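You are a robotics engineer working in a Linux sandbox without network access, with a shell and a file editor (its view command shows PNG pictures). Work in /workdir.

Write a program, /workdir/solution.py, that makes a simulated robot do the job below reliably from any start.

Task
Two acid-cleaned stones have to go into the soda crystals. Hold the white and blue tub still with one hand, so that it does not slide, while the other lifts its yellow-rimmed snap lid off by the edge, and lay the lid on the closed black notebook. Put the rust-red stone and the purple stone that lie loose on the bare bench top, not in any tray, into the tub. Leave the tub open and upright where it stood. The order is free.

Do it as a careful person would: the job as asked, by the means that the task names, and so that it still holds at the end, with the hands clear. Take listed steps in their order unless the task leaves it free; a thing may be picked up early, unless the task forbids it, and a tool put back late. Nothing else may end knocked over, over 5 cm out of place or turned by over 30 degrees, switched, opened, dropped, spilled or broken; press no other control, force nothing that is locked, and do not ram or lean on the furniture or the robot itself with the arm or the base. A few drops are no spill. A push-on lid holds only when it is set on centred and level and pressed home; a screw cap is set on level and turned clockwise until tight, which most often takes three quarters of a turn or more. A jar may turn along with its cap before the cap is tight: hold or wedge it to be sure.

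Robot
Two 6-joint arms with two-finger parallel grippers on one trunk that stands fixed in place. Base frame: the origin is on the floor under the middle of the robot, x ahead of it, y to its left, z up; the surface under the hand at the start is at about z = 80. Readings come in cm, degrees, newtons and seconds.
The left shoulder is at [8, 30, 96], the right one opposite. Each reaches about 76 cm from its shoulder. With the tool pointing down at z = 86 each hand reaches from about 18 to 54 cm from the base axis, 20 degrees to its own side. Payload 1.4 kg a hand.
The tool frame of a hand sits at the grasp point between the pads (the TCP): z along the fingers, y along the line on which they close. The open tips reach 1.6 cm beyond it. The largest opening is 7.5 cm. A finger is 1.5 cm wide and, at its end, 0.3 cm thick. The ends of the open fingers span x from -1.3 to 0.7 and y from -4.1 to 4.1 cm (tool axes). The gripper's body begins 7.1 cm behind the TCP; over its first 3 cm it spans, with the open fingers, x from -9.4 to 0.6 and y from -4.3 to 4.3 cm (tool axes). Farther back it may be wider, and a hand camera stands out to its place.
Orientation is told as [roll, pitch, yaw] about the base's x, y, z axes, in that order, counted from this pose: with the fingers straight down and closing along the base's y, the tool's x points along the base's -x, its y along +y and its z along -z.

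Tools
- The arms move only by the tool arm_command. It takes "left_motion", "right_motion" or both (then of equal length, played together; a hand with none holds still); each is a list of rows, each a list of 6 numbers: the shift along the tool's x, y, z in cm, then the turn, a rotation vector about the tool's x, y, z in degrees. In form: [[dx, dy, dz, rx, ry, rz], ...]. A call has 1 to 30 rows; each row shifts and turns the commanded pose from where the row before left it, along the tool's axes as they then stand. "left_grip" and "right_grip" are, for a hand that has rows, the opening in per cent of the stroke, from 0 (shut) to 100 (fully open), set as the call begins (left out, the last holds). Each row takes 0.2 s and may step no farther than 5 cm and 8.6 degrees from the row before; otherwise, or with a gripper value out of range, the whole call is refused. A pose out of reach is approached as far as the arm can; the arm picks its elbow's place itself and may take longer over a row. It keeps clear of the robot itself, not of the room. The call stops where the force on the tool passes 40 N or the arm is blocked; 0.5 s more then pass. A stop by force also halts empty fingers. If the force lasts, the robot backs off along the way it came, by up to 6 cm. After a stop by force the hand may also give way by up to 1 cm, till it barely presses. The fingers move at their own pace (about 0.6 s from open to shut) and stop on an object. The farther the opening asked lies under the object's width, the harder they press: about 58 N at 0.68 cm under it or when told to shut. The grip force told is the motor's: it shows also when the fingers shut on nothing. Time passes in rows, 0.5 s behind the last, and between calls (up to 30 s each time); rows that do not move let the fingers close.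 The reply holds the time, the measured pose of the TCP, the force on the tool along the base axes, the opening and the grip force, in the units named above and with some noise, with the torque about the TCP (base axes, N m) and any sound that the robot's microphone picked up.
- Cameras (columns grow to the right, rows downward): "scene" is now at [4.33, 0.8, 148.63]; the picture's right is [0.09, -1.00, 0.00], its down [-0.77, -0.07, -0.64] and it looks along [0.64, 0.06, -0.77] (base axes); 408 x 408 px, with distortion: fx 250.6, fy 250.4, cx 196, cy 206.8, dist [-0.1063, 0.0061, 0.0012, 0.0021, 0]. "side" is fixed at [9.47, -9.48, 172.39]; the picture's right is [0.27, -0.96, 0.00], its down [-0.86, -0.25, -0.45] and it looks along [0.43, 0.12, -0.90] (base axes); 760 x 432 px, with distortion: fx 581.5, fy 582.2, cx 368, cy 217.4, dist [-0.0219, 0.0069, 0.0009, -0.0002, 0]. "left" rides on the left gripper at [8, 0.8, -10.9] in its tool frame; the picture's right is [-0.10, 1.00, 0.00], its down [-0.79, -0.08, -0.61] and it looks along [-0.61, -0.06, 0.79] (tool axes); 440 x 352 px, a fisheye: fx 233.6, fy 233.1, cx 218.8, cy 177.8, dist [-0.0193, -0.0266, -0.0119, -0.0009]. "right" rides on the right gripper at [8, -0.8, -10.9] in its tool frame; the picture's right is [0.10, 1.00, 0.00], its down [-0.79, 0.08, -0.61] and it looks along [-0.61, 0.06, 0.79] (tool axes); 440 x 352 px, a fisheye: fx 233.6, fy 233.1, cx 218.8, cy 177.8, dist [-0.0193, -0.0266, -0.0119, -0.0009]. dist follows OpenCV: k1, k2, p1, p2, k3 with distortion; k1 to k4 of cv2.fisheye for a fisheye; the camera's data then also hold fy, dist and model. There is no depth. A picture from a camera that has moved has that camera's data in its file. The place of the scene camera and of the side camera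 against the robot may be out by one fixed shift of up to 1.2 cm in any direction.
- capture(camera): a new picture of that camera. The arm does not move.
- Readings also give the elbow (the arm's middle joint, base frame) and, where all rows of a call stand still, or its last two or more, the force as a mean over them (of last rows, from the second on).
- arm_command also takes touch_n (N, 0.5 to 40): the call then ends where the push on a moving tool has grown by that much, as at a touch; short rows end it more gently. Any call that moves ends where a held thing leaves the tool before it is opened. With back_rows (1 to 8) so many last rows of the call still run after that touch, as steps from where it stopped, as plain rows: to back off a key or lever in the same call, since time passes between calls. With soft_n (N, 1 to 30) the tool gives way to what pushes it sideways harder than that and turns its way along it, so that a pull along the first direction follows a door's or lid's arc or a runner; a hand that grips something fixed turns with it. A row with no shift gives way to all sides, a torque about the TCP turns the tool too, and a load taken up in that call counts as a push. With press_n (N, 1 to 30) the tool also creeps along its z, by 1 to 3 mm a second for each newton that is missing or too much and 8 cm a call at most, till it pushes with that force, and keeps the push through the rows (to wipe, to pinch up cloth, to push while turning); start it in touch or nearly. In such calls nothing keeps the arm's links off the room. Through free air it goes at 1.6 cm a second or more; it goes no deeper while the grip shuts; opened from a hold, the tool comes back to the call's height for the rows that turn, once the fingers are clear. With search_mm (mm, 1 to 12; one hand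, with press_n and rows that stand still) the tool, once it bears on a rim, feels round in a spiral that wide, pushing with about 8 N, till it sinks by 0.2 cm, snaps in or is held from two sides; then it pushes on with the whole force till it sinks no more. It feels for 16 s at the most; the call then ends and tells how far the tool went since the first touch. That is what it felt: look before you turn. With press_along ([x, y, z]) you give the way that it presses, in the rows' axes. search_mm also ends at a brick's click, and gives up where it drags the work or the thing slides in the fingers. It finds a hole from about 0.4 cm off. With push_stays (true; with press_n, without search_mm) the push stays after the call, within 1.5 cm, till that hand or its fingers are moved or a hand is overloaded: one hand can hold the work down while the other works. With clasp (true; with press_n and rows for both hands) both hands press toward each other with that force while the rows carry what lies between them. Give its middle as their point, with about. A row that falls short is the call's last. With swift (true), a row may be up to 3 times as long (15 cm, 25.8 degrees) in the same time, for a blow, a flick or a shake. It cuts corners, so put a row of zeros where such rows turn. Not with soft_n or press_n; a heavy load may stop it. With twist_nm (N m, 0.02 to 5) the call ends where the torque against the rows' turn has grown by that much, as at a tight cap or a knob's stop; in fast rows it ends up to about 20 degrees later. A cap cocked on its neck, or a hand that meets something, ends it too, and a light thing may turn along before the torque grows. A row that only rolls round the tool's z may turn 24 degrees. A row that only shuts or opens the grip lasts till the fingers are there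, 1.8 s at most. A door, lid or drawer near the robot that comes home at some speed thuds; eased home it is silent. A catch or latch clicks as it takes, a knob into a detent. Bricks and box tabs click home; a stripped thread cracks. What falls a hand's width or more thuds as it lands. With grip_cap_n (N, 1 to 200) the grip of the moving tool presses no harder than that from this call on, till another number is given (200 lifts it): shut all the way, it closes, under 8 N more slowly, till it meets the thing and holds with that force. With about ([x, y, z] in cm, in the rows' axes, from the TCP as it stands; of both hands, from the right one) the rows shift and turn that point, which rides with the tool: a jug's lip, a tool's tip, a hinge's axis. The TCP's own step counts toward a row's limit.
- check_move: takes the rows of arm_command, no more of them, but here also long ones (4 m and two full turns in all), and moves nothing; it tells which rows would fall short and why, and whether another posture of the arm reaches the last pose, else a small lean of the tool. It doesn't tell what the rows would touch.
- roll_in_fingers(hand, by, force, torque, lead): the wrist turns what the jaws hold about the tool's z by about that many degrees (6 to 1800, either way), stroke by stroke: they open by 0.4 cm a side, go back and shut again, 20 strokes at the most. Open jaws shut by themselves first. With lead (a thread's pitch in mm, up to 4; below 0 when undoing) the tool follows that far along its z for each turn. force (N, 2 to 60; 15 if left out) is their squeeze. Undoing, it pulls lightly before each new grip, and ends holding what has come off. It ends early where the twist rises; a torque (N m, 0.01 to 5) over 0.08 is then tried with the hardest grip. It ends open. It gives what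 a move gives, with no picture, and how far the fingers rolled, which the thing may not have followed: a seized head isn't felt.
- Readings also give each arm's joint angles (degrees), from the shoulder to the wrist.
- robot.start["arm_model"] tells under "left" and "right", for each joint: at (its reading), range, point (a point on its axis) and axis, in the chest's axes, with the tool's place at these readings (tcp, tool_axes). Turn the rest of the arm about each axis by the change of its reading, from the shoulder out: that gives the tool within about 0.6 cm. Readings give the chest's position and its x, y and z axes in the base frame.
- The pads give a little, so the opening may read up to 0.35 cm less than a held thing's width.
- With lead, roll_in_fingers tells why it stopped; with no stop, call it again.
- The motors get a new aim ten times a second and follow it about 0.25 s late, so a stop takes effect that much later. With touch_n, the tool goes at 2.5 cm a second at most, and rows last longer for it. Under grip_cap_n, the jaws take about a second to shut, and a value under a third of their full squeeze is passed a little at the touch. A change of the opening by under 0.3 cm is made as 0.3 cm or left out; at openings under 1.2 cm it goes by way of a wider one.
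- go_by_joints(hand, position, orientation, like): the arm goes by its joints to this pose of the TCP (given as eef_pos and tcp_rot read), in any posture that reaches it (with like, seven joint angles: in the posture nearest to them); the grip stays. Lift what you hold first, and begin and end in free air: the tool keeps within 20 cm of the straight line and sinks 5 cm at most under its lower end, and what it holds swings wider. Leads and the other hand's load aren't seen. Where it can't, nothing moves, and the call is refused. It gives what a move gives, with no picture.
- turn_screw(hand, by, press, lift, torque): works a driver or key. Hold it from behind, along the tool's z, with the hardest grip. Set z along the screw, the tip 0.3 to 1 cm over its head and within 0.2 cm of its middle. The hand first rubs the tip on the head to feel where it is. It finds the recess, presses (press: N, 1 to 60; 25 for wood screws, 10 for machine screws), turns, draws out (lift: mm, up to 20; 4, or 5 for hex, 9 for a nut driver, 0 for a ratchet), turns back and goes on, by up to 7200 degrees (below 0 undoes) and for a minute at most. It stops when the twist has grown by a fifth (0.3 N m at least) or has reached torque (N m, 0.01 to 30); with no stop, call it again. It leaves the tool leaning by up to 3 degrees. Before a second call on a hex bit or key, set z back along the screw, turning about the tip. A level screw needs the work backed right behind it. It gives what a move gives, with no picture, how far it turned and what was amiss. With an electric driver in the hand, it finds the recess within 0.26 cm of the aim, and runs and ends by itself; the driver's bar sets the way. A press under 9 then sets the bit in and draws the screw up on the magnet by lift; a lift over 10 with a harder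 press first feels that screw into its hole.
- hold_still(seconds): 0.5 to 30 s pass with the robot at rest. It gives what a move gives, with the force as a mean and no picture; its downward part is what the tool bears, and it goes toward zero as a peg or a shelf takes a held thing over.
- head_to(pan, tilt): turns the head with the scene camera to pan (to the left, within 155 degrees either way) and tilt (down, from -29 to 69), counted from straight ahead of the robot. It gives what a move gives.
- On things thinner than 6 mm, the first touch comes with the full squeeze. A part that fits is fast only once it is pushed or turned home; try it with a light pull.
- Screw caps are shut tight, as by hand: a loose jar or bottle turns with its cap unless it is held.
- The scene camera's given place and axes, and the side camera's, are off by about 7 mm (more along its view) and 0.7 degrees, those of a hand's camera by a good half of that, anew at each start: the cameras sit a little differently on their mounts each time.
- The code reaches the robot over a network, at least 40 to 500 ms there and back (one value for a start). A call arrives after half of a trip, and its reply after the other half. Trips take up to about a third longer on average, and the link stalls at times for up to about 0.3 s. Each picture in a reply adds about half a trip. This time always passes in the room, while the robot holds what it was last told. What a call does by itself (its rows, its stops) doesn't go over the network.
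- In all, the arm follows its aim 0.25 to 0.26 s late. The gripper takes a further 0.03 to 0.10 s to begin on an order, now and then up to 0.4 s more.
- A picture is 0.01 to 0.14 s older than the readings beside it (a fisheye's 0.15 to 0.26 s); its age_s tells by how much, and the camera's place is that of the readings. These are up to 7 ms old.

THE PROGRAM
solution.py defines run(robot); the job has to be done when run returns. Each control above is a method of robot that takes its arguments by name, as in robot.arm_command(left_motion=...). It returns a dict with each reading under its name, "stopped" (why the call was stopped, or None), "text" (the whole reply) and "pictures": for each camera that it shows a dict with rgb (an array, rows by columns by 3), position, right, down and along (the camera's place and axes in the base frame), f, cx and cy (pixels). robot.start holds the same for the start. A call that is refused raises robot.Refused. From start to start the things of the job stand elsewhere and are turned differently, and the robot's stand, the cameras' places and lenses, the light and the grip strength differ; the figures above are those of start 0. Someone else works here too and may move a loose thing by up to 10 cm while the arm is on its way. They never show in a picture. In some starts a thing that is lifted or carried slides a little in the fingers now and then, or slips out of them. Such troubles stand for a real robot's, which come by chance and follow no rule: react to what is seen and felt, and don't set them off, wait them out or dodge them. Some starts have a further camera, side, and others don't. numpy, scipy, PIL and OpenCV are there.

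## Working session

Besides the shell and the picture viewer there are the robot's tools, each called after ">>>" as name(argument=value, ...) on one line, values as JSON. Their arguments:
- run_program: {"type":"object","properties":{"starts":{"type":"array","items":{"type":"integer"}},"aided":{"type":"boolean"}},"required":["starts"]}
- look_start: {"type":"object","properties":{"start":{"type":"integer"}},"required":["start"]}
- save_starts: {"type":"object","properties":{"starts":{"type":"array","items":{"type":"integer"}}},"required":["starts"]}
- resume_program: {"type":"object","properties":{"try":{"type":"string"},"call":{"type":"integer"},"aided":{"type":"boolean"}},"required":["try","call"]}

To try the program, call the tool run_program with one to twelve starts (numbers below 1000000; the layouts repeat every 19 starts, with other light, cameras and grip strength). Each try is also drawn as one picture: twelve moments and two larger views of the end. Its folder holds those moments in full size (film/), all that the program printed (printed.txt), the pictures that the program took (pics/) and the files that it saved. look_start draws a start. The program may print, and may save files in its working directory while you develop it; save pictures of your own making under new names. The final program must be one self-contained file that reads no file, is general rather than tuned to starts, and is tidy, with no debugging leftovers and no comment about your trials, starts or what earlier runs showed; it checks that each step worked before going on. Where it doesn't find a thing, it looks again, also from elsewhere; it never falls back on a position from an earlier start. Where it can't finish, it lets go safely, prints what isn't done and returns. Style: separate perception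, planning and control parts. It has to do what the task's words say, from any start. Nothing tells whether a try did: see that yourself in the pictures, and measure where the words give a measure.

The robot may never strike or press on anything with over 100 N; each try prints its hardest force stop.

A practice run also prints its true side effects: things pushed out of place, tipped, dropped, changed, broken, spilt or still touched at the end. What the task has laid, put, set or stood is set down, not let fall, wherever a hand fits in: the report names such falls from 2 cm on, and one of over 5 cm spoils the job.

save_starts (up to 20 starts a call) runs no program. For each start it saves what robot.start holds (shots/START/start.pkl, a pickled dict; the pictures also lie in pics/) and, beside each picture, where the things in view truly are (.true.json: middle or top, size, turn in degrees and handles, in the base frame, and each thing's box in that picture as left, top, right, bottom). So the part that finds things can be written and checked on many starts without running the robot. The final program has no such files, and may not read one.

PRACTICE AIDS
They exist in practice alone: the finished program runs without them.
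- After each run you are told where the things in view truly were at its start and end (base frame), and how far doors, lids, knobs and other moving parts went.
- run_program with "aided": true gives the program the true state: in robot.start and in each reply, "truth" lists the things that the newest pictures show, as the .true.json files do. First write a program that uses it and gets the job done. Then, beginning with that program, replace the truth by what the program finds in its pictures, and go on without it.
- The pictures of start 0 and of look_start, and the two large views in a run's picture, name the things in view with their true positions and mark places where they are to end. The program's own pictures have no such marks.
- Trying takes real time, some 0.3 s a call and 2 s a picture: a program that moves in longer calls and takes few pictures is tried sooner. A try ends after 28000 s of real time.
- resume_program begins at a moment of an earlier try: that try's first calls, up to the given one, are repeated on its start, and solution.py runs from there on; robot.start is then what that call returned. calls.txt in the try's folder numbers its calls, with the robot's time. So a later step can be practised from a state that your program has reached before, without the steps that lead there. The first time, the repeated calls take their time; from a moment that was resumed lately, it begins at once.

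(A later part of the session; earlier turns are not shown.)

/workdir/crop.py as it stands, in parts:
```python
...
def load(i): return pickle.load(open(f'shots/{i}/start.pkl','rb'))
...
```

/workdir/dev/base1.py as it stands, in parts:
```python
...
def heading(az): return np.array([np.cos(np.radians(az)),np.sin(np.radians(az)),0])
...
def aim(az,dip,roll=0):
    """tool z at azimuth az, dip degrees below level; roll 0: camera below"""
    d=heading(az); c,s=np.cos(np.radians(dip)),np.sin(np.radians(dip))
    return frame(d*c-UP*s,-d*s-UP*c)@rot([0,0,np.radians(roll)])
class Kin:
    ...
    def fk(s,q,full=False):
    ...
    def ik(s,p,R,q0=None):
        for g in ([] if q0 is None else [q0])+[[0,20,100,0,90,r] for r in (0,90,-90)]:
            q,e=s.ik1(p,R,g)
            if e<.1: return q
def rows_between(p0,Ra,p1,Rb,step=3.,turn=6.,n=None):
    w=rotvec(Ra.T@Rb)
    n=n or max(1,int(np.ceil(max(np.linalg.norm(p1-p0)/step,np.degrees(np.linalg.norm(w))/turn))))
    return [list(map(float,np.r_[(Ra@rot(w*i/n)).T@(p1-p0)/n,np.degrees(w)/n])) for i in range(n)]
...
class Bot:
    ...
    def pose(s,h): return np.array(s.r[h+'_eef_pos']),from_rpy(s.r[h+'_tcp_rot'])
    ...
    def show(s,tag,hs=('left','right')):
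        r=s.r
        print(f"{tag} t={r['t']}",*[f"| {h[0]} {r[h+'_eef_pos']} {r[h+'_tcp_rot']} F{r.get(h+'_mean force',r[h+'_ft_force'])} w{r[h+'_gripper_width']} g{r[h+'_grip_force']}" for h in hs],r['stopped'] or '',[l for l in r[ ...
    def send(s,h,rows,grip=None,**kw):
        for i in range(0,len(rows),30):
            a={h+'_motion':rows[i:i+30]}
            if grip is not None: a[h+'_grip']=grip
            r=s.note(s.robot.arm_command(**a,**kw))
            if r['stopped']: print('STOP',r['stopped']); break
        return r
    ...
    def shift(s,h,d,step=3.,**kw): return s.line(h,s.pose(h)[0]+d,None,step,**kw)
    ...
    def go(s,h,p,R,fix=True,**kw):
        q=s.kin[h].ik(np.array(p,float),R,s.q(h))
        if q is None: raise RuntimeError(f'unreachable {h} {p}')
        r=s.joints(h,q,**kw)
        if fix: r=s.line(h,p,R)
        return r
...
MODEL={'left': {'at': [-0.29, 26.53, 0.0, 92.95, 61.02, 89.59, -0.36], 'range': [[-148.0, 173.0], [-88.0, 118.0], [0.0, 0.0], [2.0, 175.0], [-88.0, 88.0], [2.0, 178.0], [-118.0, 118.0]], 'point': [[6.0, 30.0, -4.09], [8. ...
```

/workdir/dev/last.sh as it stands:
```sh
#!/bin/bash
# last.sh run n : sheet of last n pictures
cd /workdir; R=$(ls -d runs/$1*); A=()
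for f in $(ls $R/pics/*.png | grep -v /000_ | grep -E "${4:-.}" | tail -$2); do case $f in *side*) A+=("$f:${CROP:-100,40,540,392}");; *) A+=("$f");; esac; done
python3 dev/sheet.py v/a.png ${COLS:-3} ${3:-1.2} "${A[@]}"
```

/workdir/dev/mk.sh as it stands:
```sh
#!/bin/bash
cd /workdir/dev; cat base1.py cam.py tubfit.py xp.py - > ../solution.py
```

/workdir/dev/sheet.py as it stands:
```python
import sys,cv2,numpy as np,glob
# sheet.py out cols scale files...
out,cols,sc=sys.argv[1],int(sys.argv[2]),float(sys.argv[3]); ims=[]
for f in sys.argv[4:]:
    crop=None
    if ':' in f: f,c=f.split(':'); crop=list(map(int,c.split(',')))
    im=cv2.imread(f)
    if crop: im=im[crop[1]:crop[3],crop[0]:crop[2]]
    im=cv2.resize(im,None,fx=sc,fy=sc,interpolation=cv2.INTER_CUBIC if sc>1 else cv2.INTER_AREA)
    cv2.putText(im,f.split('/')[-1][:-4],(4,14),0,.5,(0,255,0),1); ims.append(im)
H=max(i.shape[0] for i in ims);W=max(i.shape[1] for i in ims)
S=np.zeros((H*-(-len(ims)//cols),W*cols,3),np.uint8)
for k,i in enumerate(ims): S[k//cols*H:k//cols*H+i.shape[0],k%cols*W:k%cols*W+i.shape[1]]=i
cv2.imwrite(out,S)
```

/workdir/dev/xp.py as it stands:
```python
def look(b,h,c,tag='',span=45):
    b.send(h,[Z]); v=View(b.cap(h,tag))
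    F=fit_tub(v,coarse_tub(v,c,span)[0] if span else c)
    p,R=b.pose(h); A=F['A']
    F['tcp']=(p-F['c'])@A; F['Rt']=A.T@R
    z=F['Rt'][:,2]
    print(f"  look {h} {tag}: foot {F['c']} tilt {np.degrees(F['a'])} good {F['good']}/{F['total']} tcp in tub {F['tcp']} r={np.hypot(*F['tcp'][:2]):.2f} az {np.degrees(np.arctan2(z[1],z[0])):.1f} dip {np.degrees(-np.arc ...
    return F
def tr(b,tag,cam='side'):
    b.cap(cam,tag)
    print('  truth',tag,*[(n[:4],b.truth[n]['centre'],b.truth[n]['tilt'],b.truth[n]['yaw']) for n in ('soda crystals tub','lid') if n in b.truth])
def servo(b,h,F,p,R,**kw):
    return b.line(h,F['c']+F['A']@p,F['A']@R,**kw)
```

>>> resume_program(try="004_start0", call=22, aided=true)

```text
start 0: the program ran to its end; ended at 60 s after 32 calls; force stops 0; side effects: soda tub is still touched; picture: runs/007_start0/film.png
truly, at the start (base frame, cm): soda crystals tub middle [44.2, 16.5, 85.4], turned 25.0 degrees; field-found jasper middle [51.2, 4.4, 81.4], turned -169.0 degrees; field-found fluorite middle [54.9, -4.7, 81.4], turned 132.0 degrees; lid middle [44.2, 16.5, 90.6], turned 25.0 degrees; notebook middle [47.0, 40.0, 80.6], turned -90.0 degrees; microfibre cloth middle [48.1, -50.1, 80.3], its own corners [[31.5, -33.1, 80.3], [31.3, -65.5, 80.4], [63.6, -66.3, 80.3], [63.8, -34.0, 80.5]], 100% lying open; nail brush middle [66.0, -36.0, 81.7], turned -80.0 degrees; green stilbite note middle [66.2, 33.4, 80.8], its own corners [[64.0, 36.4, 80.8], [63.9, 30.6, 80.8], [69.1, 31.7, 80.8], [68.8, 35.5, 80.8]], 100% lying open; peach stilbite on basalt middle [66.8, 33.2, 82.0], turned -90.0 degrees; green bismuth note middle [67.4, 27.0, 80.8], its own corners [[65.1, 29.3, 80.9], [64.6, 25.1, 80.8], [69.8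, 24.3, 80.8], [69.6, 29.8, 80.8]], 100% lying open; bismuth crystal middle [67.2, 25.6, 81.6], turned -90.0 degrees; red agate geode middle [66.5, 40.5, 81.9], turned -90.0 degrees; big amethyst cluster middle [66.2, 17.7, 82.9], turned -90.0 degrees; alabaster slab middle [70.9, 27.0, 81.4], turned -90.0 degrees; long dark amethyst middle [70.5, 20.9, 82.4], turned -90.0 degrees; blue agate slice middle [71.4, 36.5, 81.1], turned -90.0 degrees
truly, at the end (base frame, cm): soda crystals tub middle [44.5, 17.5, 85.4], turned 29.0 degrees; field-found jasper middle [51.2, 4.4, 81.4], turned -169.0 degrees; field-found fluorite middle [54.9, -4.7, 81.4], turned 132.0 degrees; lid middle [44.5, 17.5, 90.6], turned 29.0 degrees; notebook middle [47.0, 40.0, 80.6], turned -90.0 degrees; big amethyst cluster middle [66.2, 17.7, 82.9], turned -90.0 degrees; pale amethyst middle [70.9, 15.9, 82.9], turned -90.0 degrees; bismuth crystal middle [67.2, 25.6, 81.6], turned -90.0 degrees; long dark amethyst middle [70.5, 20.9, 82.4], turned -90.0 degrees; green bismuth note middle [67.4, 27.0, 80.8], its own corners [[65.1, 29.3, 80.9], [64.6, 25.1, 80.8], [69.8, 24.3, 80.8], [69.6, 29.8, 80.8]], 100% lying open; porcelain streak plate middle [69.0, -2.0, 80.3], turned -90.0 degrees; small dark amethyst middle [73.3, 15.1, 81.8], turned -90.0 degrees; green stilbite note middle [66.2, 33.4, 80.8], its own corners [[64.0, 36.4, 80.8], [63.9, 30.6, 80.8], [69.1, 31.7, 80.8], [68.8, 35.5, 80.8]], 100% lying open; peach stilbite on basalt middle [66.8, 33.2, 82.0], turned -90.0 degrees; alabaster slab middle [70.9, 27.0, 81.4], turned -90.0 degrees; red agate geode middle [66.5, 40.5, 81.9], turned -90.0 degrees
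  look right : foot [44.74 17.35 82.03] tilt [ 2.58 -3.56] good 107/127 tcp in tub [-0.27 -7.13  6.33] r=7.14 az 90.6 dip 43.2
  look right : foot [44.74 17.26 81.9 ] tilt [ 2.79 -3.59] good 114/127 tcp in tub [-0.13 -7.54  6.53] r=7.54 az 90.2 dip 28.6
  look right : foot [44.42 17.52 81.78] tilt [ 2.76 -3.39] good 101/124 tcp in tub [ 0.46 -6.44  7.6 ] r=6.46 az 89.4 dip 27.2
  look right : foot [44.4 17.8 81.9] tilt [ 3.24 -3.76] good 83/120 tcp in tub [-0.16 -4.59  5.81] r=4.59 az 90.7 dip 28.0
  truth R ('soda', [44.3, 16.8, 85.4], 0, 26.0) ('lid', [44.3, 16.8, 90.6], 0, 26.0)
g95 t=43.4 | r [43.92, 12.92, 87.48] [-7.1, -64.8, 96.8] F[-4.62, -4.11, 0.79] w7.1 g0.1  
  truth g ('soda', [44.4, 17.0, 85.4], 0, 28.0) ('lid', [44.4, 17.0, 90.6], 0, 28.0)
g90 t=45.6 | r [44.03, 13.01, 87.56] [-7.2, -65.0, 96.5] F[-0.65, -1.46, 1.15] w6.7 g0.2  
  truth g ('soda', [44.5, 17.2, 85.4], 0, 29.0) ('lid', [44.5, 17.2, 90.6], 0, 29.0)
g85 t=47.7 | r [44.01, 12.97, 87.52] [-7.3, -64.8, 96.6] F[-2.49, -2.69, 0.94] w6.39 g0.1  
  truth g ('soda', [44.6, 17.3, 85.4], 0, 29.0) ('lid', [44.6, 17.3, 90.6], 0, 29.0)
  look right : foot [44.69 18.41 81.94] tilt [ 3.06 -3.76] good 73/123 tcp in tub [-0.3  -5.13  5.9 ] r=5.14 az 90.4 dip 28.1
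up0 t=52.4 | r [43.87, 12.84, 87.62] [-4.6, -64.0, 94.2] F[-0.41, -0.72, -2.08] w6.39 g0.0  
  truth up ('soda', [44.6, 17.3, 85.4], 0, 29.0) ('lid', [44.6, 17.3, 90.6], 0, 29.0)
up1 t=55.4 | r [43.99, 12.87, 89.07] [-5.0, -64.1, 94.4] F[0.16, -0.28, -2.38] w6.39 g0.1  
  truth up ('soda', [44.5, 17.4, 85.4], 0, 29.0) ('lid', [44.5, 17.4, 90.6], 0, 29.0)
up2 t=58.4 | r [43.98, 12.91, 90.34] [-4.6, -63.8, 94.0] F[1.33, 0.45, -2.67] w6.39 g0.1  
  truth up ('soda', [44.5, 17.5, 85.4], 0, 29.0) ('lid', [44.5, 17.5, 90.6], 0, 29.0)
  truth end ('soda', [44.5, 17.5, 85.4], 0, 29.0) ('lid', [44.5, 17.5, 90.6], 0, 29.0)
```

```bash
cd /workdir; dev/last.sh 007 9 1.1
```

```text
(no output)
```

View /workdir/v/a.png

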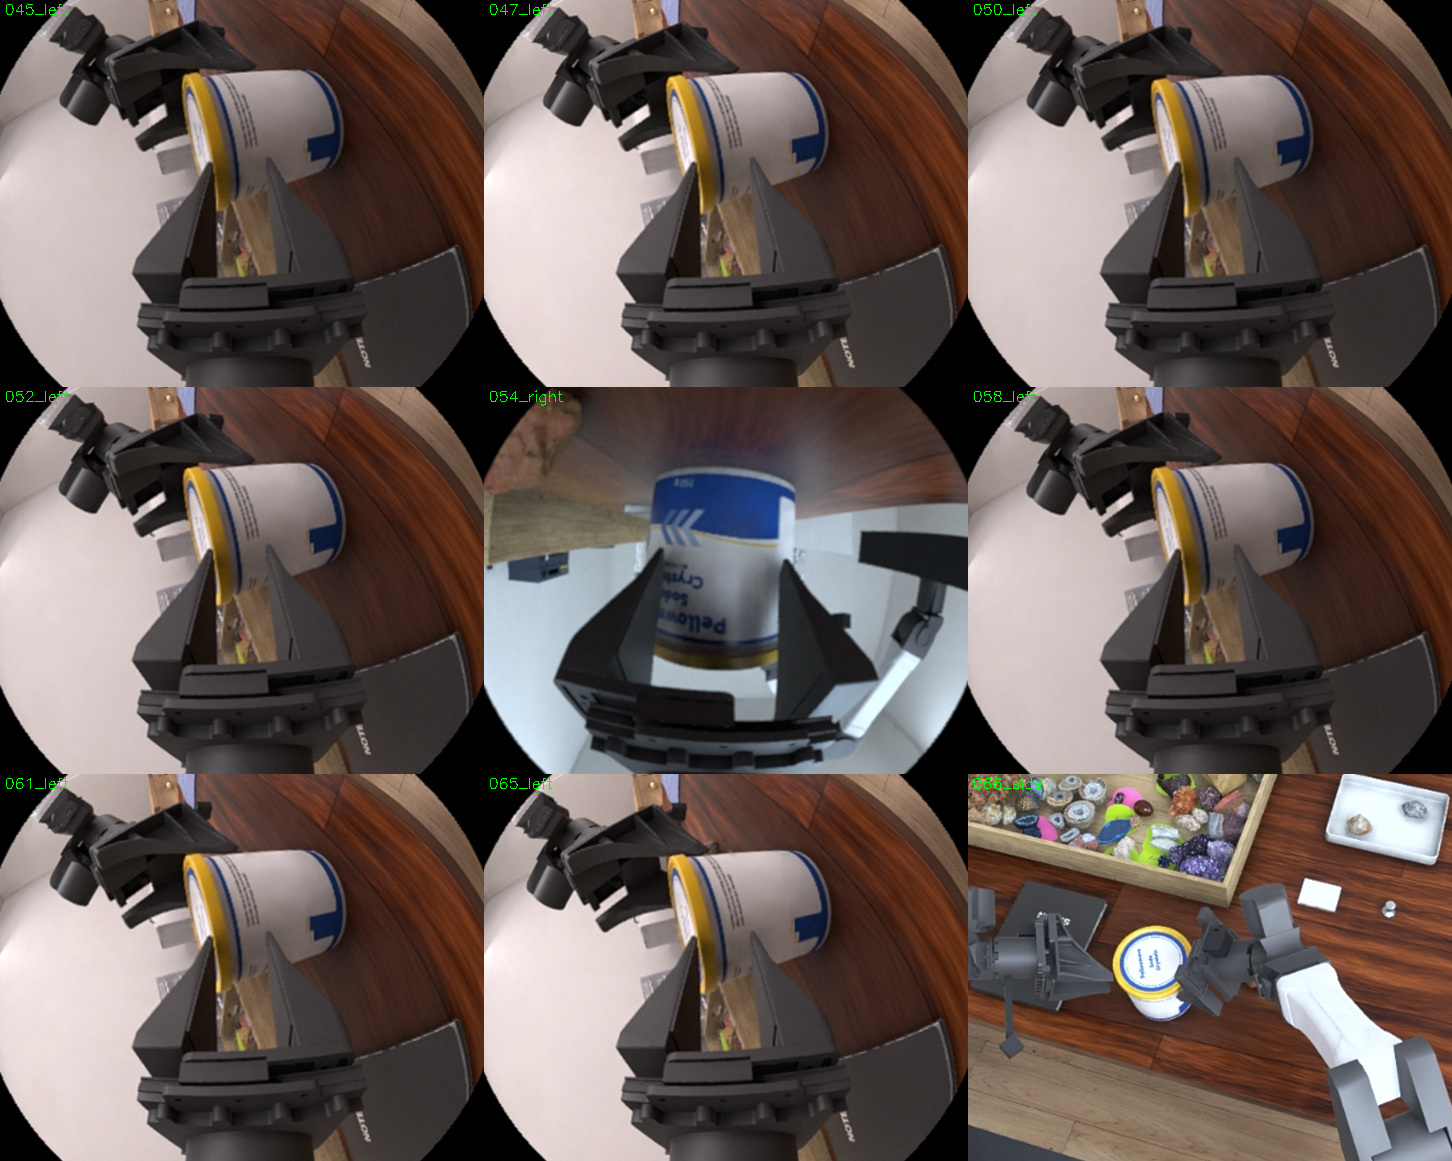

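```bash
cd /workdir/dev; head -3 ../runs/005_start0/calls.txt; grep -n "" ../runs/005_start0/calls.txt | sed -n '44,56p'; ./mk.sh <<'E'
def run(robot):
    b=Bot(robot)
    b.shift('right',-heading(90)*8+UP*4)
    for k in range(7):
        b.shift('left',UP*1.5+heading(-62)*.5); b.send('left',[Z]*3); b.show('up%d'%k,['left']); tr(b,'up','left'); print(b.r['left_ft_torque'])
    for k in range(2):
        b.shift('left',-UP*1.5); b.send('left',[Z]*3); b.show('dn%d'%k,['left']); tr(b,'up','left')
    tr(b,'end')
E
```

```text
1 1.5 s arm_command
2 3.1 s arm_command
3 5.6 s arm_command
44:44 50.9 s arm_command
45:45 52.3 s arm_command
46:46 53.4 s arm_command
47:47 53.7 s capture
48:48 55.0 s arm_command
49:49 56.5 s arm_command
50:50 57.5 s arm_command
51:51 57.9 s capture
52:52 60.0 s arm_command
53:53 61.0 s arm_command
54:54 61.4 s capture
55:55 61.9 s capture
56:56 63.2 s arm_command
```

>>> resume_program(try="005_start0", call=53, aided=true)

```text
start 0: the program ran to its end; ended at 91 s after 29 calls; force stops 0; side effects: soda tub was pushed out of place; soda tub is still touched; soda tub/cap is still touched; picture: runs/008_start0/film.png
truly, at the start (base frame, cm): soda crystals tub middle [44.2, 16.5, 85.4], turned 25.0 degrees; field-found jasper middle [51.2, 4.4, 81.4], turned -169.0 degrees; field-found fluorite middle [54.9, -4.7, 81.4], turned 132.0 degrees; lid middle [44.2, 16.5, 90.6], turned 25.0 degrees; notebook middle [47.0, 40.0, 80.6], turned -90.0 degrees; microfibre cloth middle [48.1, -50.1, 80.3], its own corners [[31.5, -33.1, 80.3], [31.3, -65.5, 80.4], [63.6, -66.3, 80.3], [63.8, -34.0, 80.5]], 100% lying open; nail brush middle [66.0, -36.0, 81.7], turned -80.0 degrees; green stilbite note middle [66.2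, 33.4, 80.8], its own corners [[64.0, 36.4, 80.8], [63.9, 30.6, 80.8], [69.1, 31.7, 80.8], [68.8, 35.5, 80.8]], 100% lying open; peach stilbite on basalt middle [66.8, 33.2, 82.0], turned -90.0 degrees; green bismuth note middle [67.4, 27.0, 80.8], its own corners [[65.1, 29.3, 80.9], [64.6, 25.1, 80.8], [69.8, 24.3, 80.8], [69.6, 29.8, 80.8]], 100% lying open; bismuth crystal middle [67.2, 25.6, 81.6], turned -90.0 degrees; red agate geode middle [66.5, 40.5, 81.9], turned -90.0 degrees; big amethyst cluster middle [66.2, 17.7, 82.9], turned -90.0 degrees; alabaster slab middle [70.9, 27.0, 81.4], turned -90.0 degrees; long dark amethyst middle [70.5, 20.9, 82.4], turned -90.0 degrees; blue agate slice middle [71.4, 36.5, 81.1], turned -90.0 degrees
truly, at the end (base frame, cm): soda crystals tub middle [46.4, 13.3, 90.6], turned 21.0 degrees; field-found jasper middle [51.2, 4.4, 81.4], turned -169.0 degrees; field-found fluorite middle [54.9, -4.7, 81.4], turned 132.0 degrees; lid middle [47.2, 12.0, 95.6], turned 21.0 degrees; porcelain streak plate middle [69.0, -2.0, 80.3], turned -90.0 degrees; big amethyst cluster middle [66.2, 17.7, 82.9], turned -90.0 degrees; notebook middle [47.0, 40.0, 80.6], turned -90.0 degrees; pale amethyst middle [70.9, 15.9, 82.9], turned -90.0 degrees; bismuth crystal middle [67.2, 25.6, 81.6], turned -90.0 degrees; steel pin magnet middle [69.0, -14.0, 81.3], turned -90.0 degrees; green bismuth note middle [67.4, 27.0, 80.8], its own corners [[65.1, 29.3, 80.9], [64.6, 25.1, 80.8], [69.8, 24.3, 80.8], [69.6, 29.8, 80.8]], 100% lying open; small dark amethyst middle [73.3, 15.1, 81.8], turned -90.0 degrees; long dark amethyst middle [70.5, 20.9, 82.4], turned -90.0 degrees; peach stilbite on basalt middle [66.8, 33.2, 82.0], turned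 -90.0 degrees; green stilbite note middle [66.2, 33.4, 80.8], its own corners [[64.0, 36.4, 80.8], [63.9, 30.6, 80.8], [69.1, 31.7, 80.8], [68.8, 35.5, 80.8]], 100% lying open; alabaster slab middle [70.9, 27.0, 81.4], turned -90.0 degrees
up0 t=65.0 | l [42.53, 19.52, 91.28] [-70.5, 1.7, 27.7] F[0.5, 0.81, -1.86] w0.93 g58.1  
  truth up ('soda', [45.9, 14.8, 85.7], 5, 20.0) ('lid', [46.0, 14.4, 91.0], 5, 20.0)
[-0.14, -0.19, 0.07]
up1 t=68.0 | l [42.53, 19.14, 92.31] [-69.8, 2.5, 27.9] F[0.27, 0.29, -2.33] w0.87 g57.9  
  truth up ('soda', [45.4, 15.0, 86.2], 12, 20.0) ('lid', [46.0, 14.1, 91.3], 12, 20.0)
[-0.07, -0.09, 0.08]
up2 t=71.1 | l [42.6, 18.86, 93.02] [-68.4, 3.7, 28.7] F[-0.23, 0.58, -4.45] w0.87 g58.6  
  truth up ('soda', [45.2, 15.1, 86.5], 16, 21.0) ('lid', [46.1, 13.9, 91.6], 16, 21.0)
[0.01, -0.04, -0.09]
up3 t=74.1 | l [42.98, 18.31, 94.78] [-68.4, 3.6, 28.9] F[0.76, 0.66, -3.8] w0.87 g57.6  
  truth up ('soda', [45.5, 14.6, 88.3], 16, 21.0) ('lid', [46.4, 13.4, 93.3], 16, 21.0)
[0.02, 0.01, -0.04]
up4 t=77.1 | l [43.19, 17.81, 96.07] [-68.4, 3.5, 28.8] F[-0.62, 0.29, -4.26] w0.87 g58.0  
  truth up ('soda', [45.7, 14.1, 89.6], 17, 21.0) ('lid', [46.6, 12.9, 94.6], 16, 21.0)
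[0.04, -0.07, -0.07]
up5 t=80.1 | l [43.39, 17.4, 97.57] [-68.4, 3.5, 28.9] F[-0.05, 0.34, -4.18] w0.87 g58.2  
  truth up ('soda', [45.9, 13.7, 91.1], 17, 21.0) ('lid', [46.8, 12.5, 96.1], 17, 21.0)
[0.06, -0.06, 0.0]
up6 t=83.2 | l [43.58, 17.08, 99.05] [-68.3, 3.6, 28.9] F[0.04, 0.11, -4.0] w0.87 g57.2  
  truth up ('soda', [46.1, 13.3, 92.5], 17, 21.0) ('lid', [47.0, 12.1, 97.5], 17, 21.0)
[0.08, -0.05, -0.07]
dn0 t=86.2 | l [43.88, 17.08, 98.81] [-68.9, 2.2, 28.9] F[0.11, 0.96, 0.81] w0.87 g57.8  
  truth up ('soda', [46.6, 13.4, 92.4], 16, 21.0) ('lid', [47.3, 12.1, 97.4], 16, 21.0)
dn1 t=89.2 | l [43.79, 16.99, 97.05] [-68.7, 2.7, 28.8] F[0.0, 1.22, 0.23] w0.87 g58.0  
  truth up ('soda', [46.4, 13.3, 90.6], 17, 21.0) ('lid', [47.2, 12.0, 95.6], 16, 21.0)
  truth end ('soda', [46.4, 13.3, 90.6], 17, 21.0) ('lid', [47.2, 12.0, 95.6], 16, 21.0)
```

```bash
cd /workdir; dev/last.sh 008 6 1.0
```

```text
(no output)
```

View /workdir/v/a.png

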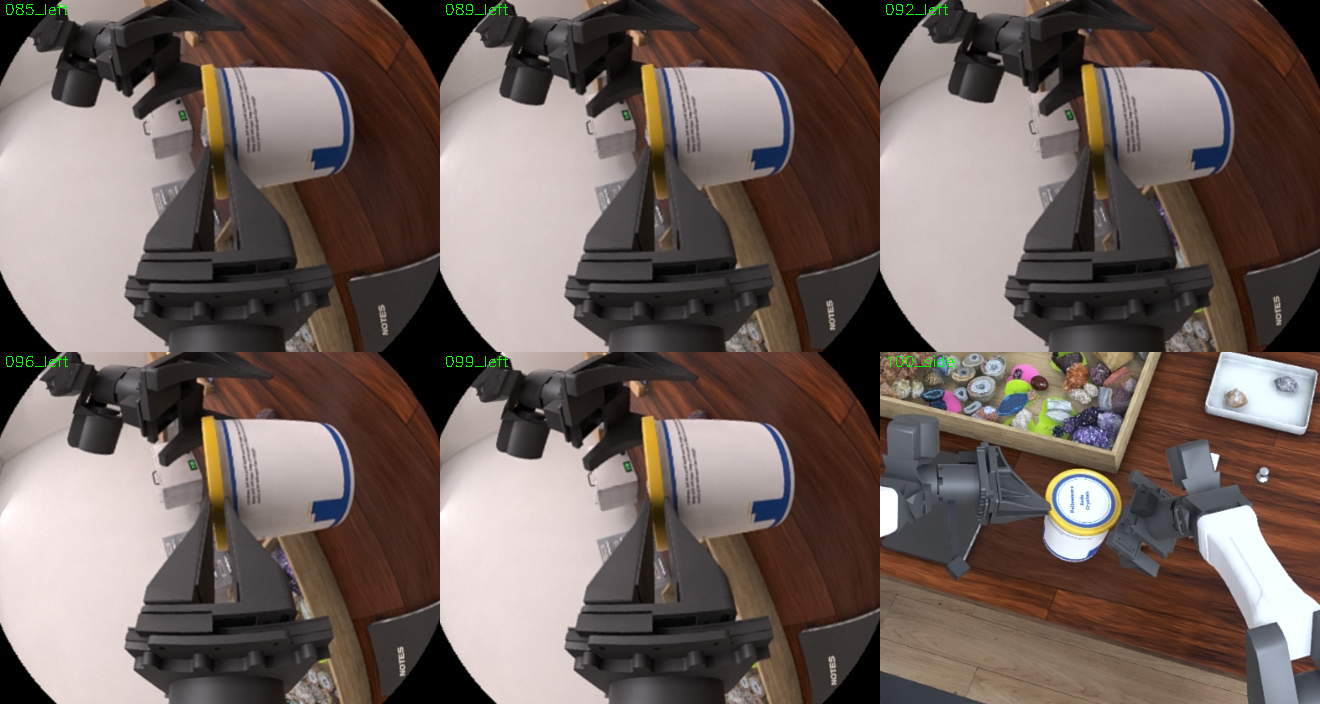

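```bash
cd /workdir/dev && cat > t4.py <<'E'
for f in ('base1','cam','tubfit'): exec(open(f+'.py').read())
L=pickle.load(open('../runs/005_start0/log.pkl','rb'))
for h in ('right','left'):
  K=Kin(MODEL[h]); print(h)
  for e in L:
    r=e['r']; q=np.array(r[h+'_joint angles'])[K.k]; p,R,P,A=K.fk(q,True)
    J=np.vstack([np.cross(A,p-P).T/100,A.T])
    w=np.r_[r.get(h+'_mean force',r[h+'_ft_force']),r[h+'_ft_torque']]
    print(e['tag'].ljust(5),q,J.T@w,np.array(r[h+'_eef_pos'])-p)
print(L[-1]['r']['text'])
E
python3 t4.py
```

```text
right
      [ 40.6  44.5  75.2  20.4  55.9 -38.5] [ 0.35  0.54  1.68  1.21 -0.29  0.17] [-0.02 -0.01  0.02]
R     [ 40.6  44.5  75.2  20.4  55.9 -38.5] [ 0.35  0.54  1.68  1.21 -0.29  0.17] [-0.02 -0.01  0.02]
      [ 40.6  44.5  75.2  20.4  55.9 -38.5] [ 0.47  0.51  1.73  1.23 -0.36  0.13] [-0.02 -0.01  0.02]
      [ 40.6  44.5  75.2  20.4  55.9 -38.5] [ 0.56  0.5   1.69  1.2  -0.34  0.15] [-0.02 -0.02  0.02]
      [ 40.6  44.5  75.2  20.4  55.9 -38.5] [ 0.33  0.46  1.65  1.19 -0.28  0.14] [-0.03 -0.02  0.01]
      [ 40.5  44.5  75.2  20.4  56.2 -38.5] [ 0.43  0.72  1.88  1.31 -0.33  0.16] [-0.04  0.    0.01]
      [ 40.3  44.5  75.2  20.6  56.5 -38.5] [-0.    0.6   1.91  1.37 -0.26  0.19] [0.   0.03 0.04]
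      [ 40.1  44.5  75.2  20.6  56.8 -38.5] [ 0.13  0.37  1.62  1.22 -0.29  0.22] [-0.    0.01  0.07]
      [ 39.8  44.5  75.2  20.8  57.1 -38.5] [-0.51  0.34  1.64  1.19 -0.1   0.13] [0.06 0.01 0.05]
shut  [ 39.8  44.5  75.2  20.8  57.1 -38.5] [-0.51  0.34  1.64  1.19 -0.1   0.13] [0.06 0.01 0.05]
up    [ 39.8  44.5  75.2  20.8  57.2 -38.5] [-0.75  0.45  1.73  1.22 -0.05  0.12] [0.03 0.02 0.06]
up    [ 39.8  44.5  75.1  20.8  57.2 -38.5] [-0.59  0.53  1.76  1.23  0.    0.12] [-0.02 -0.01 -0.01]
up    [ 39.8  44.5  75.1  20.9  57.2 -38.4] [-0.41  0.62  1.81  1.26 -0.07  0.15] [-0.02 -0.02 -0.02]
up    [ 39.8  44.5  75.1  21.1  57.3 -38.3] [-0.56  0.4   1.64  1.18 -0.02  0.16] [-0.04 -0.02  0.  ]
up    [ 39.8  44.5  75.1  21.2  57.3 -38.3] [-0.59  0.39  1.6   1.14 -0.03  0.12] [-0.05 -0.    0.  ]
up    [ 39.9  44.5  75.1  21.3  57.3 -38.3] [-0.5   0.61  1.79  1.25 -0.01  0.14] [-0.02 -0.01  0.01]
up    [ 40.   44.5  75.1  21.3  57.3 -38.3] [-0.43  0.45  1.69  1.24 -0.06  0.15] [-0.   -0.02 -0.01]
up    [ 40.1  44.5  75.1  21.3  57.3 -38.3] [-0.24  0.49  1.77  1.29 -0.08  0.16] [-0.01 -0.01  0.  ]
end   [ 40.1  44.5  75.1  21.3  57.3 -38.3] [-0.24  0.49  1.77  1.29 -0.08  0.16] [-0.01 -0.01  0.  ]
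left
      [-14.2  21.7 129.1  -2.9  23.4  36.2] [-0.48 -0.5  -0.44 -0.08 -0.21  0.07] [0.   0.04 0.01]
R     [-14.2  21.7 129.1  -2.9  23.4  36.2] [-0.48 -0.5  -0.44 -0.08 -0.21  0.07] [0.   0.04 0.01]
      [-13.7  21.8 129.2  -4.4  23.7  37.5] [-0.29 -0.57 -0.44 -0.09 -0.24  0.03] [-0.01 -0.04  0.01]
      [-13.1  22.  129.3  -5.7  24.1  38.8] [-0.68 -0.55 -0.42 -0.08 -0.17  0.06] [-0.    0.02  0.02]
      [-12.4  22.1 129.4  -7.2  24.6  40.2] [-0.54 -0.52 -0.41 -0.09 -0.2   0.04] [-0.02 -0.   -0.01]
      [-12.   22.4 129.6  -8.4  25.2  41.4] [-0.79 -0.63 -0.34 -0.04 -0.2   0.04] [-0.02 -0.01  0.01]
      [-11.4  22.6 129.6  -9.4  25.6  42.5] [-0.8  -0.37 -0.11  0.01 -0.11  0.01] [0.01 0.01 0.02]
      [-10.9  22.8 129.6 -10.5  26.1  43.7] [-1.15 -0.39 -0.02  0.08 -0.14  0.06] [0.01 0.   0.02]
      [-11.   22.4 129.6 -11.2  25.1  44.2] [-1.   -0.85 -0.23  0.04 -0.44  0.18] [-0.02 -0.03 -0.03]
shut  [-11.   22.4 129.6 -11.2  25.1  44.2] [-1.   -0.85 -0.23  0.04 -0.44  0.18] [-0.02 -0.03 -0.03]
up    [-11.   22.4 129.6 -11.2  25.1  44.2] [-0.82 -0.09  0.1  -0.05 -0.07 -0.09] [-0.03 -0.03 -0.01]
up    [-10.9  22.  129.5 -10.4  25.3  44.2] [-0.62  0.44  0.23 -0.06  0.24 -0.14] [-0.    0.02  0.01]
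up    [-10.8  21.  129.2  -8.8  25.8  44.2] [-0.52  0.49  0.48  0.06  0.19 -0.08] [-0.01 -0.01  0.01]
up    [-10.7  20.2 129.1  -7.9  26.   44.3] [-0.69  0.53  0.55  0.07  0.3  -0.12] [ 0.01 -0.02 -0.01]
up    [-10.6  19.5 128.6  -6.3  26.   44.3] [-0.67  0.7   0.49  0.02  0.37 -0.16] [-0.02  0.03 -0.02]
up    [-10.6  18.7 128.4  -5.1  26.1  44.3] [-0.59  0.77  0.72  0.17  0.32 -0.09] [-0.    0.02 -0.01]
up    [-10.6  17.9 128.3  -4.   26.4  44.3] [-0.8   0.83  0.46  0.05  0.53 -0.1 ] [ 0.02 -0.   -0.02]
up    [-10.6  17.1 128.2  -2.7  27.1  44.3] [-0.51  1.11  0.94  0.17  0.57 -0.21] [-0.06 -0.04 -0.03]
end   [-10.6  17.1 128.2  -2.7  27.1  44.3] [-0.51  1.11  0.94  0.17  0.57 -0.21] [-0.06 -0.04 -0.03]
t: 85.9
left_eef_pos: [41.93, 20.21, 92.84]
left_tcp_rot: [-68.8, 3.4, 29.1]
left_ft_force: [-0.3, 2.4, -4.4]
left_mean force: [-0.73, 1.36, -3.68]
left_ft_torque: [0.03, -0.06, 0.09]
left_gripper_width: 0.87
left_grip_force: 58.8
left_joint angles: [-10.6, 17.1, 0.0, 128.2, -2.7, 27.1, 44.3]
left_elbow: [15.59, 31.8, 121.19]
right_eef_pos: [44.91, 11.5, 88.02]
right_tcp_rot: [-5.3, -49.0, 92.7]
right_ft_force: [-3.8, -4.8, 0.5]
right_mean force: [-4.49, -5.32, -0.05]
right_ft_torque: [0.05, -0.07, -0.03]
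right_gripper_width: 7.5
right_grip_force: 0.1
right_joint angles: [40.1, 44.5, 0.0, 75.1, 21.3, 57.3, -38.3]
right_elbow: [21.7, -16.8, 114.78]
left joints allow a turn about the tool's z of: [170.0, -70.0]
chest position: [-0.01, -0.01, 96.0]
chest axes: [[1.0, 0.0, 0.0], [0.0, 1.0, 0.0], [0.0, 0.0, 1.0]]
head pan, tilt: [5.2, 50.2]
```

```bash
cd /workdir/dev && cat >> xp.py <<'E'
def jac(K,q):
    p,R,P,A=K.fk(q,True); return np.vstack([np.cross(A,p-P).T/100,A.T])
def wrench(b,h): return np.r_[b.r.get(h+'_mean force',b.r[h+'_ft_force']),b.r[h+'_ft_torque']]
E
./mk.sh <<'E'
def run(robot):
    b=Bot(robot); h='right'; K=b.kin[h]
    b.shift(h,[0,0,5])
    R=aim(30,60,25)
    b.go(h,[48,-20,86],R,grip=0)
    p,R=b.pose(h); D=[]
    for d in [(0,0,-1.5)]*7+[(0,1.5,0)]*2+[(0,-1.5,0)]*4+[(0,1.5,0)]*2+[(0,0,1.5)]*5:
        b.send(h,rows_between(p,R,p+d,R,n=2)+[Z]*3); p=p+d
        q=b.q(h); qc=K.ik(p,R,q); t=jac(K,q).T@wrench(b,h)
        print(b.pose(h)[0],wrench(b,h)[:3],qc-q,-t); D.append((qc-q,-t))
    E,T=map(np.array,zip(*D))
    for j in range(6): print(j,np.polyfit(np.radians(E[:,j]),T[:,j],1))
E
```

```text
(no output)
```

>>> run_program(starts=[0], aided=true)

```text
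start 0: the program ran to its end; ended at 41 s after 23 calls; force stops 1, the hardest at 41 N; side effects: none; picture: runs/009_start0/film.png
truly, at the start (base frame, cm): soda crystals tub middle [44.2, 16.5, 85.4], turned 25.0 degrees; field-found jasper middle [51.2, 4.4, 81.4], turned -169.0 degrees; field-found fluorite middle [54.9, -4.7, 81.4], turned 132.0 degrees; lid middle [44.2, 16.5, 90.6], turned 25.0 degrees; notebook middle [47.0, 40.0, 80.6], turned -90.0 degrees; microfibre cloth middle [48.1, -50.1, 80.3], its own corners [[31.5, -33.1, 80.3], [31.3, -65.5, 80.4], [63.6, -66.3, 80.3], [63.8, -34.0, 80.5]], 100% lying open; nail brush middle [66.0, -36.0, 81.7], turned -80.0 degrees; green stilbite note middle [66.2, 33.4, 80.8], its own corners [[64.0, 36.4, 80.8], [63.9, 30.6, 80.8], [69.1, 31.7, 80.8], [68.8, 35.5, 80.8]], 100% lying open; peach stilbite on basalt middle [66.8, 33.2, 82.0], turned -90.0 degrees; green bismuth note middle [67.4, 27.0, 80.8], its own corners [[65.1, 29.3, 80.9], [64.6, 25.1, 80.8], [69.8, 24.3, 80.8], [69.6, 29.8, 80.8]], 100% lying open; bismuth crystal middle [67.2, 25.6, 81.6], turned -90.0 degrees; red agate geode middle [66.5, 40.5, 81.9], turned -90.0 degrees; big amethyst cluster middle [66.2, 17.7, 82.9], turned -90.0 degrees; alabaster slab middle [70.9, 27.0, 81.4], turned -90.0 degrees; long dark amethyst middle [70.5, 20.9, 82.4], turned -90.0 degrees; blue agate slice middle [71.4, 36.5, 81.1], turned -90.0 degrees
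truly, at the end (base frame, cm): soda crystals tub middle [44.2, 16.5, 85.4], turned 25.0 degrees; field-found jasper middle [51.2, 4.4, 81.4], turned -169.0 degrees; field-found fluorite middle [54.9, -4.7, 81.4], turned 132.0 degrees; lid middle [44.2, 16.5, 90.6], turned 25.0 degrees; notebook middle [47.0, 40.0, 80.6], turned -90.0 degrees; nail brush middle [66.0, -36.0, 81.7], turned -80.0 degrees; steel pin magnet middle [69.0, -14.0, 81.3], turned -90.0 degrees; green stilbite note middle [66.2, 33.4, 80.8], its own corners [[64.0, 36.4, 80.8], [63.9, 30.6, 80.8], [69.1, 31.7, 80.8], [68.8, 35.5, 80.8]], 100% lying open; peach stilbite on basalt middle [66.8, 33.2, 82.0], turned -90.0 degrees; microfibre cloth middle [48.1, -50.1, 80.3], its own corners [[31.5, -33.1, 80.3], [31.3, -65.5, 80.4], [63.6, -66.3, 80.3], [63.8, -34.0, 80.5]], 100% lying open; green bismuth note middle [67.4, 27.0, 80.8], its own corners [[65.1, 29.3, 80.9], [64.6, 25.1, 80.8], [69.8, 24.3, 80.8], [69.6, 29.8, 80.8]], 100% lying open; bismuth crystal middle [67.2, 25.6, 81.6], turned -90.0 degrees; red agate geode middle [66.5, 40.5, 81.9], turned -90.0 degrees; big amethyst cluster middle [66.2, 17.7, 82.9], turned -90.0 degrees; porcelain streak plate middle [69.0, -2.0, 80.3], turned -90.0 degrees; alabaster slab middle [70.9, 27.0, 81.4], turned -90.0 degrees
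[ 0.01  0.65  0.26 -0.04  0.    0.01]
[ 48.2  -19.91  82.35] [ 0.02 -0.33  2.26] [ 0.05  1.19 -0.14 -0.25 -0.02 -0.14] [ 0.16  0.89  0.6   0.13 -0.07  0.01]
[ 48.16 -19.86  82.16] [-2.87 -1.3   9.92] [ 0.05  2.94  0.54 -2.59  0.18 -0.14] [ 0.27  3.46  1.5  -0.13  0.18 -0.08]
[ 48.16 -19.86  82.01] [-6.14 -3.53 16.81] [ 0.35  4.92  1.06 -4.79  1.08 -0.14] [ 0.85  5.82  2.16 -0.37  0.22 -0.06]
[ 48.17 -19.89  81.86] [-8.71 -5.61 25.33] [ 0.65  6.93  1.38 -7.02  1.68 -0.24] [ 1.41  8.67  3.25 -0.58  0.38 -0.1 ]
[ 48.04 -19.9   81.3 ] [-13.53  -7.83  32.22] [ 0.95  8.45  1.61 -9.17  2.68 -0.34] [ 1.85 10.63  3.09 -1.29  0.53 -0.14]
STOP stopped in row 3 (right hand): the force on the tool passed its limit at 41 N (the readings are from after the stop); the commanded pose is now the measured one
[ 47.78 -19.58  82.21] [-1.8 -0.7  5.1] [  2.6   10.12   1.57 -11.62   3.11   0.38] [ 0.07  1.65  0.57 -0.22  0.15 -0.03]
[ 47.8  -19.37  82.24] [-5.27 -4.84  7.33] [  3.72  10.57   1.14 -12.03   2.04   0.96] [ 1.38  2.08 -0.23 -0.92 -0.26  0.16]
[ 47.85 -19.73  82.23] [-1.04 -0.01  4.9 ] [  2.6   10.02   1.77 -11.82   2.71   0.08] [-0.04  1.83  0.98  0.1   0.18 -0.11]
[ 48.  -20.4  82.2] [-0.27  1.49  3.93] [  2.05   9.65   1.82 -10.68   3.88  -0.23] [-0.61  1.48  0.97  0.17  0.44 -0.21]
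[ 48.24 -21.76  82.17] [-1.4   1.77  3.08] [  2.17   9.37   2.1  -10.41   4.36  -0.28] [-0.84  1.05  0.37 -0.09  0.49 -0.17]
[ 48.37 -23.12  82.14] [-0.1  2.1  3.1] [ 2.08  9.07  2.29 -9.91  4.73 -0.27] [-0.87  1.16  0.77  0.13  0.52 -0.21]
[ 48.38 -22.71  82.15] [-0.57 -2.53  5.62] [  3.37   9.36   2.   -10.32   4.46   0.52] [ 0.96  2.18  1.31  0.25 -0.05  0.06]
[ 48.39 -22.4   82.21] [-3.12 -4.94  6.99] [  4.15   9.84   1.93 -11.19   2.38   1.17] [ 1.79  2.28  0.58 -0.36 -0.43  0.18]
[ 47.99 -21.76  82.32] [-1.69 -0.98 -1.3 ] [ 3.15  7.72  1.79 -9.63  2.18  1.06] [ 0.24 -0.73 -0.99 -0.46 -0.23  0.13]
[ 47.91 -21.74  83.46] [ 0.1  -0.37 -2.82] [  3.15   6.72   2.57 -10.     2.38   1.06] [ 0.12 -1.07 -0.72 -0.12 -0.22  0.13]
[ 47.77 -21.74  85.  ] [-0.37 -0.25 -2.56] [  3.25   6.54   2.86 -10.11   2.48   1.06] [ 0.09 -1.06 -0.87 -0.26 -0.17  0.04]
[ 47.77 -21.77  86.57] [ 0.18 -0.28 -2.51] [  3.25   6.09   3.56 -10.36   2.58   1.06] [ 0.16 -0.94 -0.64 -0.09 -0.2   0.05]
[ 47.77 -21.81  87.93] [ 0.28  0.04 -2.65] [  3.35   5.49   4.16 -10.36   2.68   1.06] [ 0.05 -1.03 -0.7  -0.11 -0.15  0.02]
0 [1.84 0.3 ]
1 [6.21 1.25]
2 [-23.94   1.35]
3 [ 1.21 -0.03]
4 [ 3.62 -0.08]
5 [ 9.49 -0.07]
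```

```bash
cd /workdir/dev && cat > stat.py <<'E'
import numpy as np
from scipy.optimize import linprog
np.set_printoptions(precision=1,suppress=True,linewidth=200)
def solve(phi,h,F=10,mu=.85,mut=.5,Mp=12,w=7.5):
    # V pushes along -x (stands on +x side); pinch at azimuth phi from the V's side
    r=5+.5*h/10.7; cols=[];own=[]
    def add(p,f,o): cols.append(np.r_[f,np.cross(p,f)]); own.append(o)
    for s in (1,-1):
        p=np.array([np.sqrt(r*r-w*w/4),s*w/2,h]); n=np.array([-p[0]/r,-p[1]/r,.047]); t=np.cross(n,[0,0,1]); u=np.cross(t,n)
        for a in np.linspace(0,2*np.pi,16,endpoint=False): add(p,n+mu*(np.cos(a)*t+np.sin(a)*u),'V')
    for b in np.linspace(0,2*np.pi,16,endpoint=False):
        for a in np.linspace(0,2*np.pi,8,endpoint=False): add(5*np.array([np.cos(b),np.sin(b),0]),np.array([mut*np.cos(a),mut*np.sin(a),1]),'T')
    P=np.array([5.7*np.cos(np.radians(phi)),5.7*np.sin(np.radians(phi)),10.4]); n0=len(cols)
    add(P,np.array([1.,0,0]),'H');add(P,np.array([0,1.,0]),'H')
    for k in range(3): cols.append(np.eye(6)[3+k]); own.append('M')
    A=np.array(cols).T; own=np.array(own); n=len(own)
    b=-(np.r_[0,0,F,np.cross(P,[0,0,F])]+[0,0,-2,0,0,0])
    D=np.random.RandomState(0).randn(300,3); D/=np.linalg.norm(D,axis=1)[:,None]
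    G=np.vstack([np.c_[D@(A[:3]*(own=='V')),-np.ones(300),np.zeros(300)],np.c_[D@(A[:3]*(own=='H')),np.zeros(300),-np.ones(300)]])
    res=linprog(np.r_[(own=='V')*.01,1,1],G,np.r_[np.zeros(300),-D[:,2]*F],np.c_[A,np.zeros((6,2))],b,[(0,None)]*n0+[(None,None)]*2+[(-Mp,Mp)]*3+[(0,None)]*2)
    if not res.success: return 'infeasible'
    x=res.x[:n]; return f"V {A[:3]@(x*(own=='V'))} N {x[own=='V'].sum():.0f} H {x[own=='H']} table {A[:3]@(x*(own=='T'))}"
for mut in (.5,.25):
  for h in (3,6,8.5):
    for phi in (0,45,70,90,135,180): print(mut,h,phi,solve(phi,h,mut=mut))
E
python3 stat.py
```

```text
0.5 3 0 V [-3.5  1.3 -8. ] N 29 H [ 3.5 -1.3] table [0. 0. 0.]
0.5 3 45 V [-3.9 -2.7 -8.7] N 26 H [3.6 2.7] table [0.4 0.  0.7]
0.5 3 70 V [ -7.1  -2.8 -15.3] N 39 H [3.4 2.8] table [3.7 0.  7.3]
0.5 3 90 V [ -9.8  -2.3 -21.3] N 54 H [3.2 2.3] table [ 6.6  0.  13.3]
0.5 3 135 V [-14.5  -1.5 -32.5] N 103 H [2.3 1.5] table [12.3  0.  24.5]
0.5 3 180 V [-16.    1.2 -36.7] N 132 H [ 1.7 -1.2] table [14.3  0.  28.7]
0.5 6 0 V [-4.3  1.4 -8. ] N 14 H [ 4.3 -1.4] table [0. 0. 0.]
0.5 6 45 V [-4.9 -1.8 -8. ] N 22 H [4.9 1.8] table [0. 0. 0.]
0.5 6 70 V [ -7.1  -2.2 -13. ] N 30 H [4.6 2.2] table [2.5 0.  5. ]
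0.5 6 90 V [ -9.6  -1.3 -17.7] N 41 H [4.8 1.3] table [4.8 0.  9.7]
0.5 6 135 V [-14.6   0.6 -26.9] N 61 H [ 5.2 -0.6] table [ 9.4  0.  18.9]
0.5 6 180 V [-16.5   1.  -30.7] N 55 H [ 5.1 -1. ] table [11.4  0.  22.7]
0.5 8.5 0 V [-4.8 -0.2 -8.3] N 15 H [5.  0.2] table [-0.2  0.   0.3]
0.5 8.5 45 V [-6.  -1.2 -8. ] N 22 H [6.  1.2] table [0. 0. 0.]
0.5 8.5 70 V [ -7.7  -1.6 -11.5] N 22 H [6.  1.6] table [ 1.7 -0.1  3.5]
0.5 8.5 90 V [ -9.1  -0.6 -15.1] N 35 H [5.6 0.6] table [3.5 0.  7.1]
0.5 8.5 135 V [-12.9  -0.2 -21.3] N 49 H [6.2 0.2] table [ 6.6  0.  13.3]
0.5 8.5 180 V [-14.1  -0.6 -24.3] N 44 H [6.  0.6] table [ 8.1  0.  16.3]
0.25 3 0 V [-3.5  1.3 -8. ] N 29 H [ 3.5 -1.3] table [0. 0. 0.]
0.25 3 45 V [ -4.6  -3.1 -10.4] N 35 H [4.  3.1] table [0.6 0.  2.4]
0.25 3 70 V [-28.1  11.1 -60.7] N 146 H [ 15.  -11.1] table [13.2  0.  52.7]
0.25 3 90 V [-38.6  11.5 -83.2] N 200 H [ 19.8 -11.5] table [18.8  0.  75.2]
0.25 3 135 V [ -53.7    6.8 -119.2] N 354 H [25.9 -6.8] table [ 27.8   0.  111.2]
0.25 3 180 V [ -54.1    0.4 -123.9] N 445 H [25.1 -0.4] table [ 29.    0.  115.9]
0.25 6 0 V [-4.3  1.4 -8. ] N 14 H [ 4.3 -1.4] table [0. 0. 0.]
0.25 6 45 V [-4.9 -1.8 -8. ] N 22 H [4.9 1.8] table [0. 0. 0.]
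0.25 6 70 V [-16.8  10.2 -30.7] N 75 H [ 11.1 -10.2] table [ 5.7  0.  22.7]
0.25 6 90 V [-20.8   8.6 -38.2] N 93 H [13.3 -8.6] table [ 7.5  0.  30.2]
0.25 6 135 V [-32.3   5.2 -59.6] N 132 H [19.4 -5.2] table [12.9  0.  51.6]
0.25 6 180 V [-37.2   1.4 -69.5] N 125 H [21.9 -1.4] table [15.4  0.  61.5]
0.25 8.5 0 V [-4.9 -0.2 -8.4] N 15 H [5.  0.2] table [-0.1  0.   0.4]
0.25 8.5 45 V [-6.  -1.2 -8. ] N 22 H [6.  1.2] table [0. 0. 0.]
0.25 8.5 70 V [-11.3   5.9 -16.3] N 32 H [ 9.2 -5.9] table [2.1 0.  8.3]
0.25 8.5 90 V [-14.1   6.  -21.7] N 48 H [10.6 -6. ] table [ 3.4  0.  13.7]
0.25 8.5 135 V [-20.9   3.5 -34.6] N 79 H [14.2 -3.5] table [ 6.7  0.  26.6]
0.25 8.5 180 V [-23.5   0.1 -40.5] N 73 H [15.4 -0.1] table [ 8.1  0.  32.5]
```

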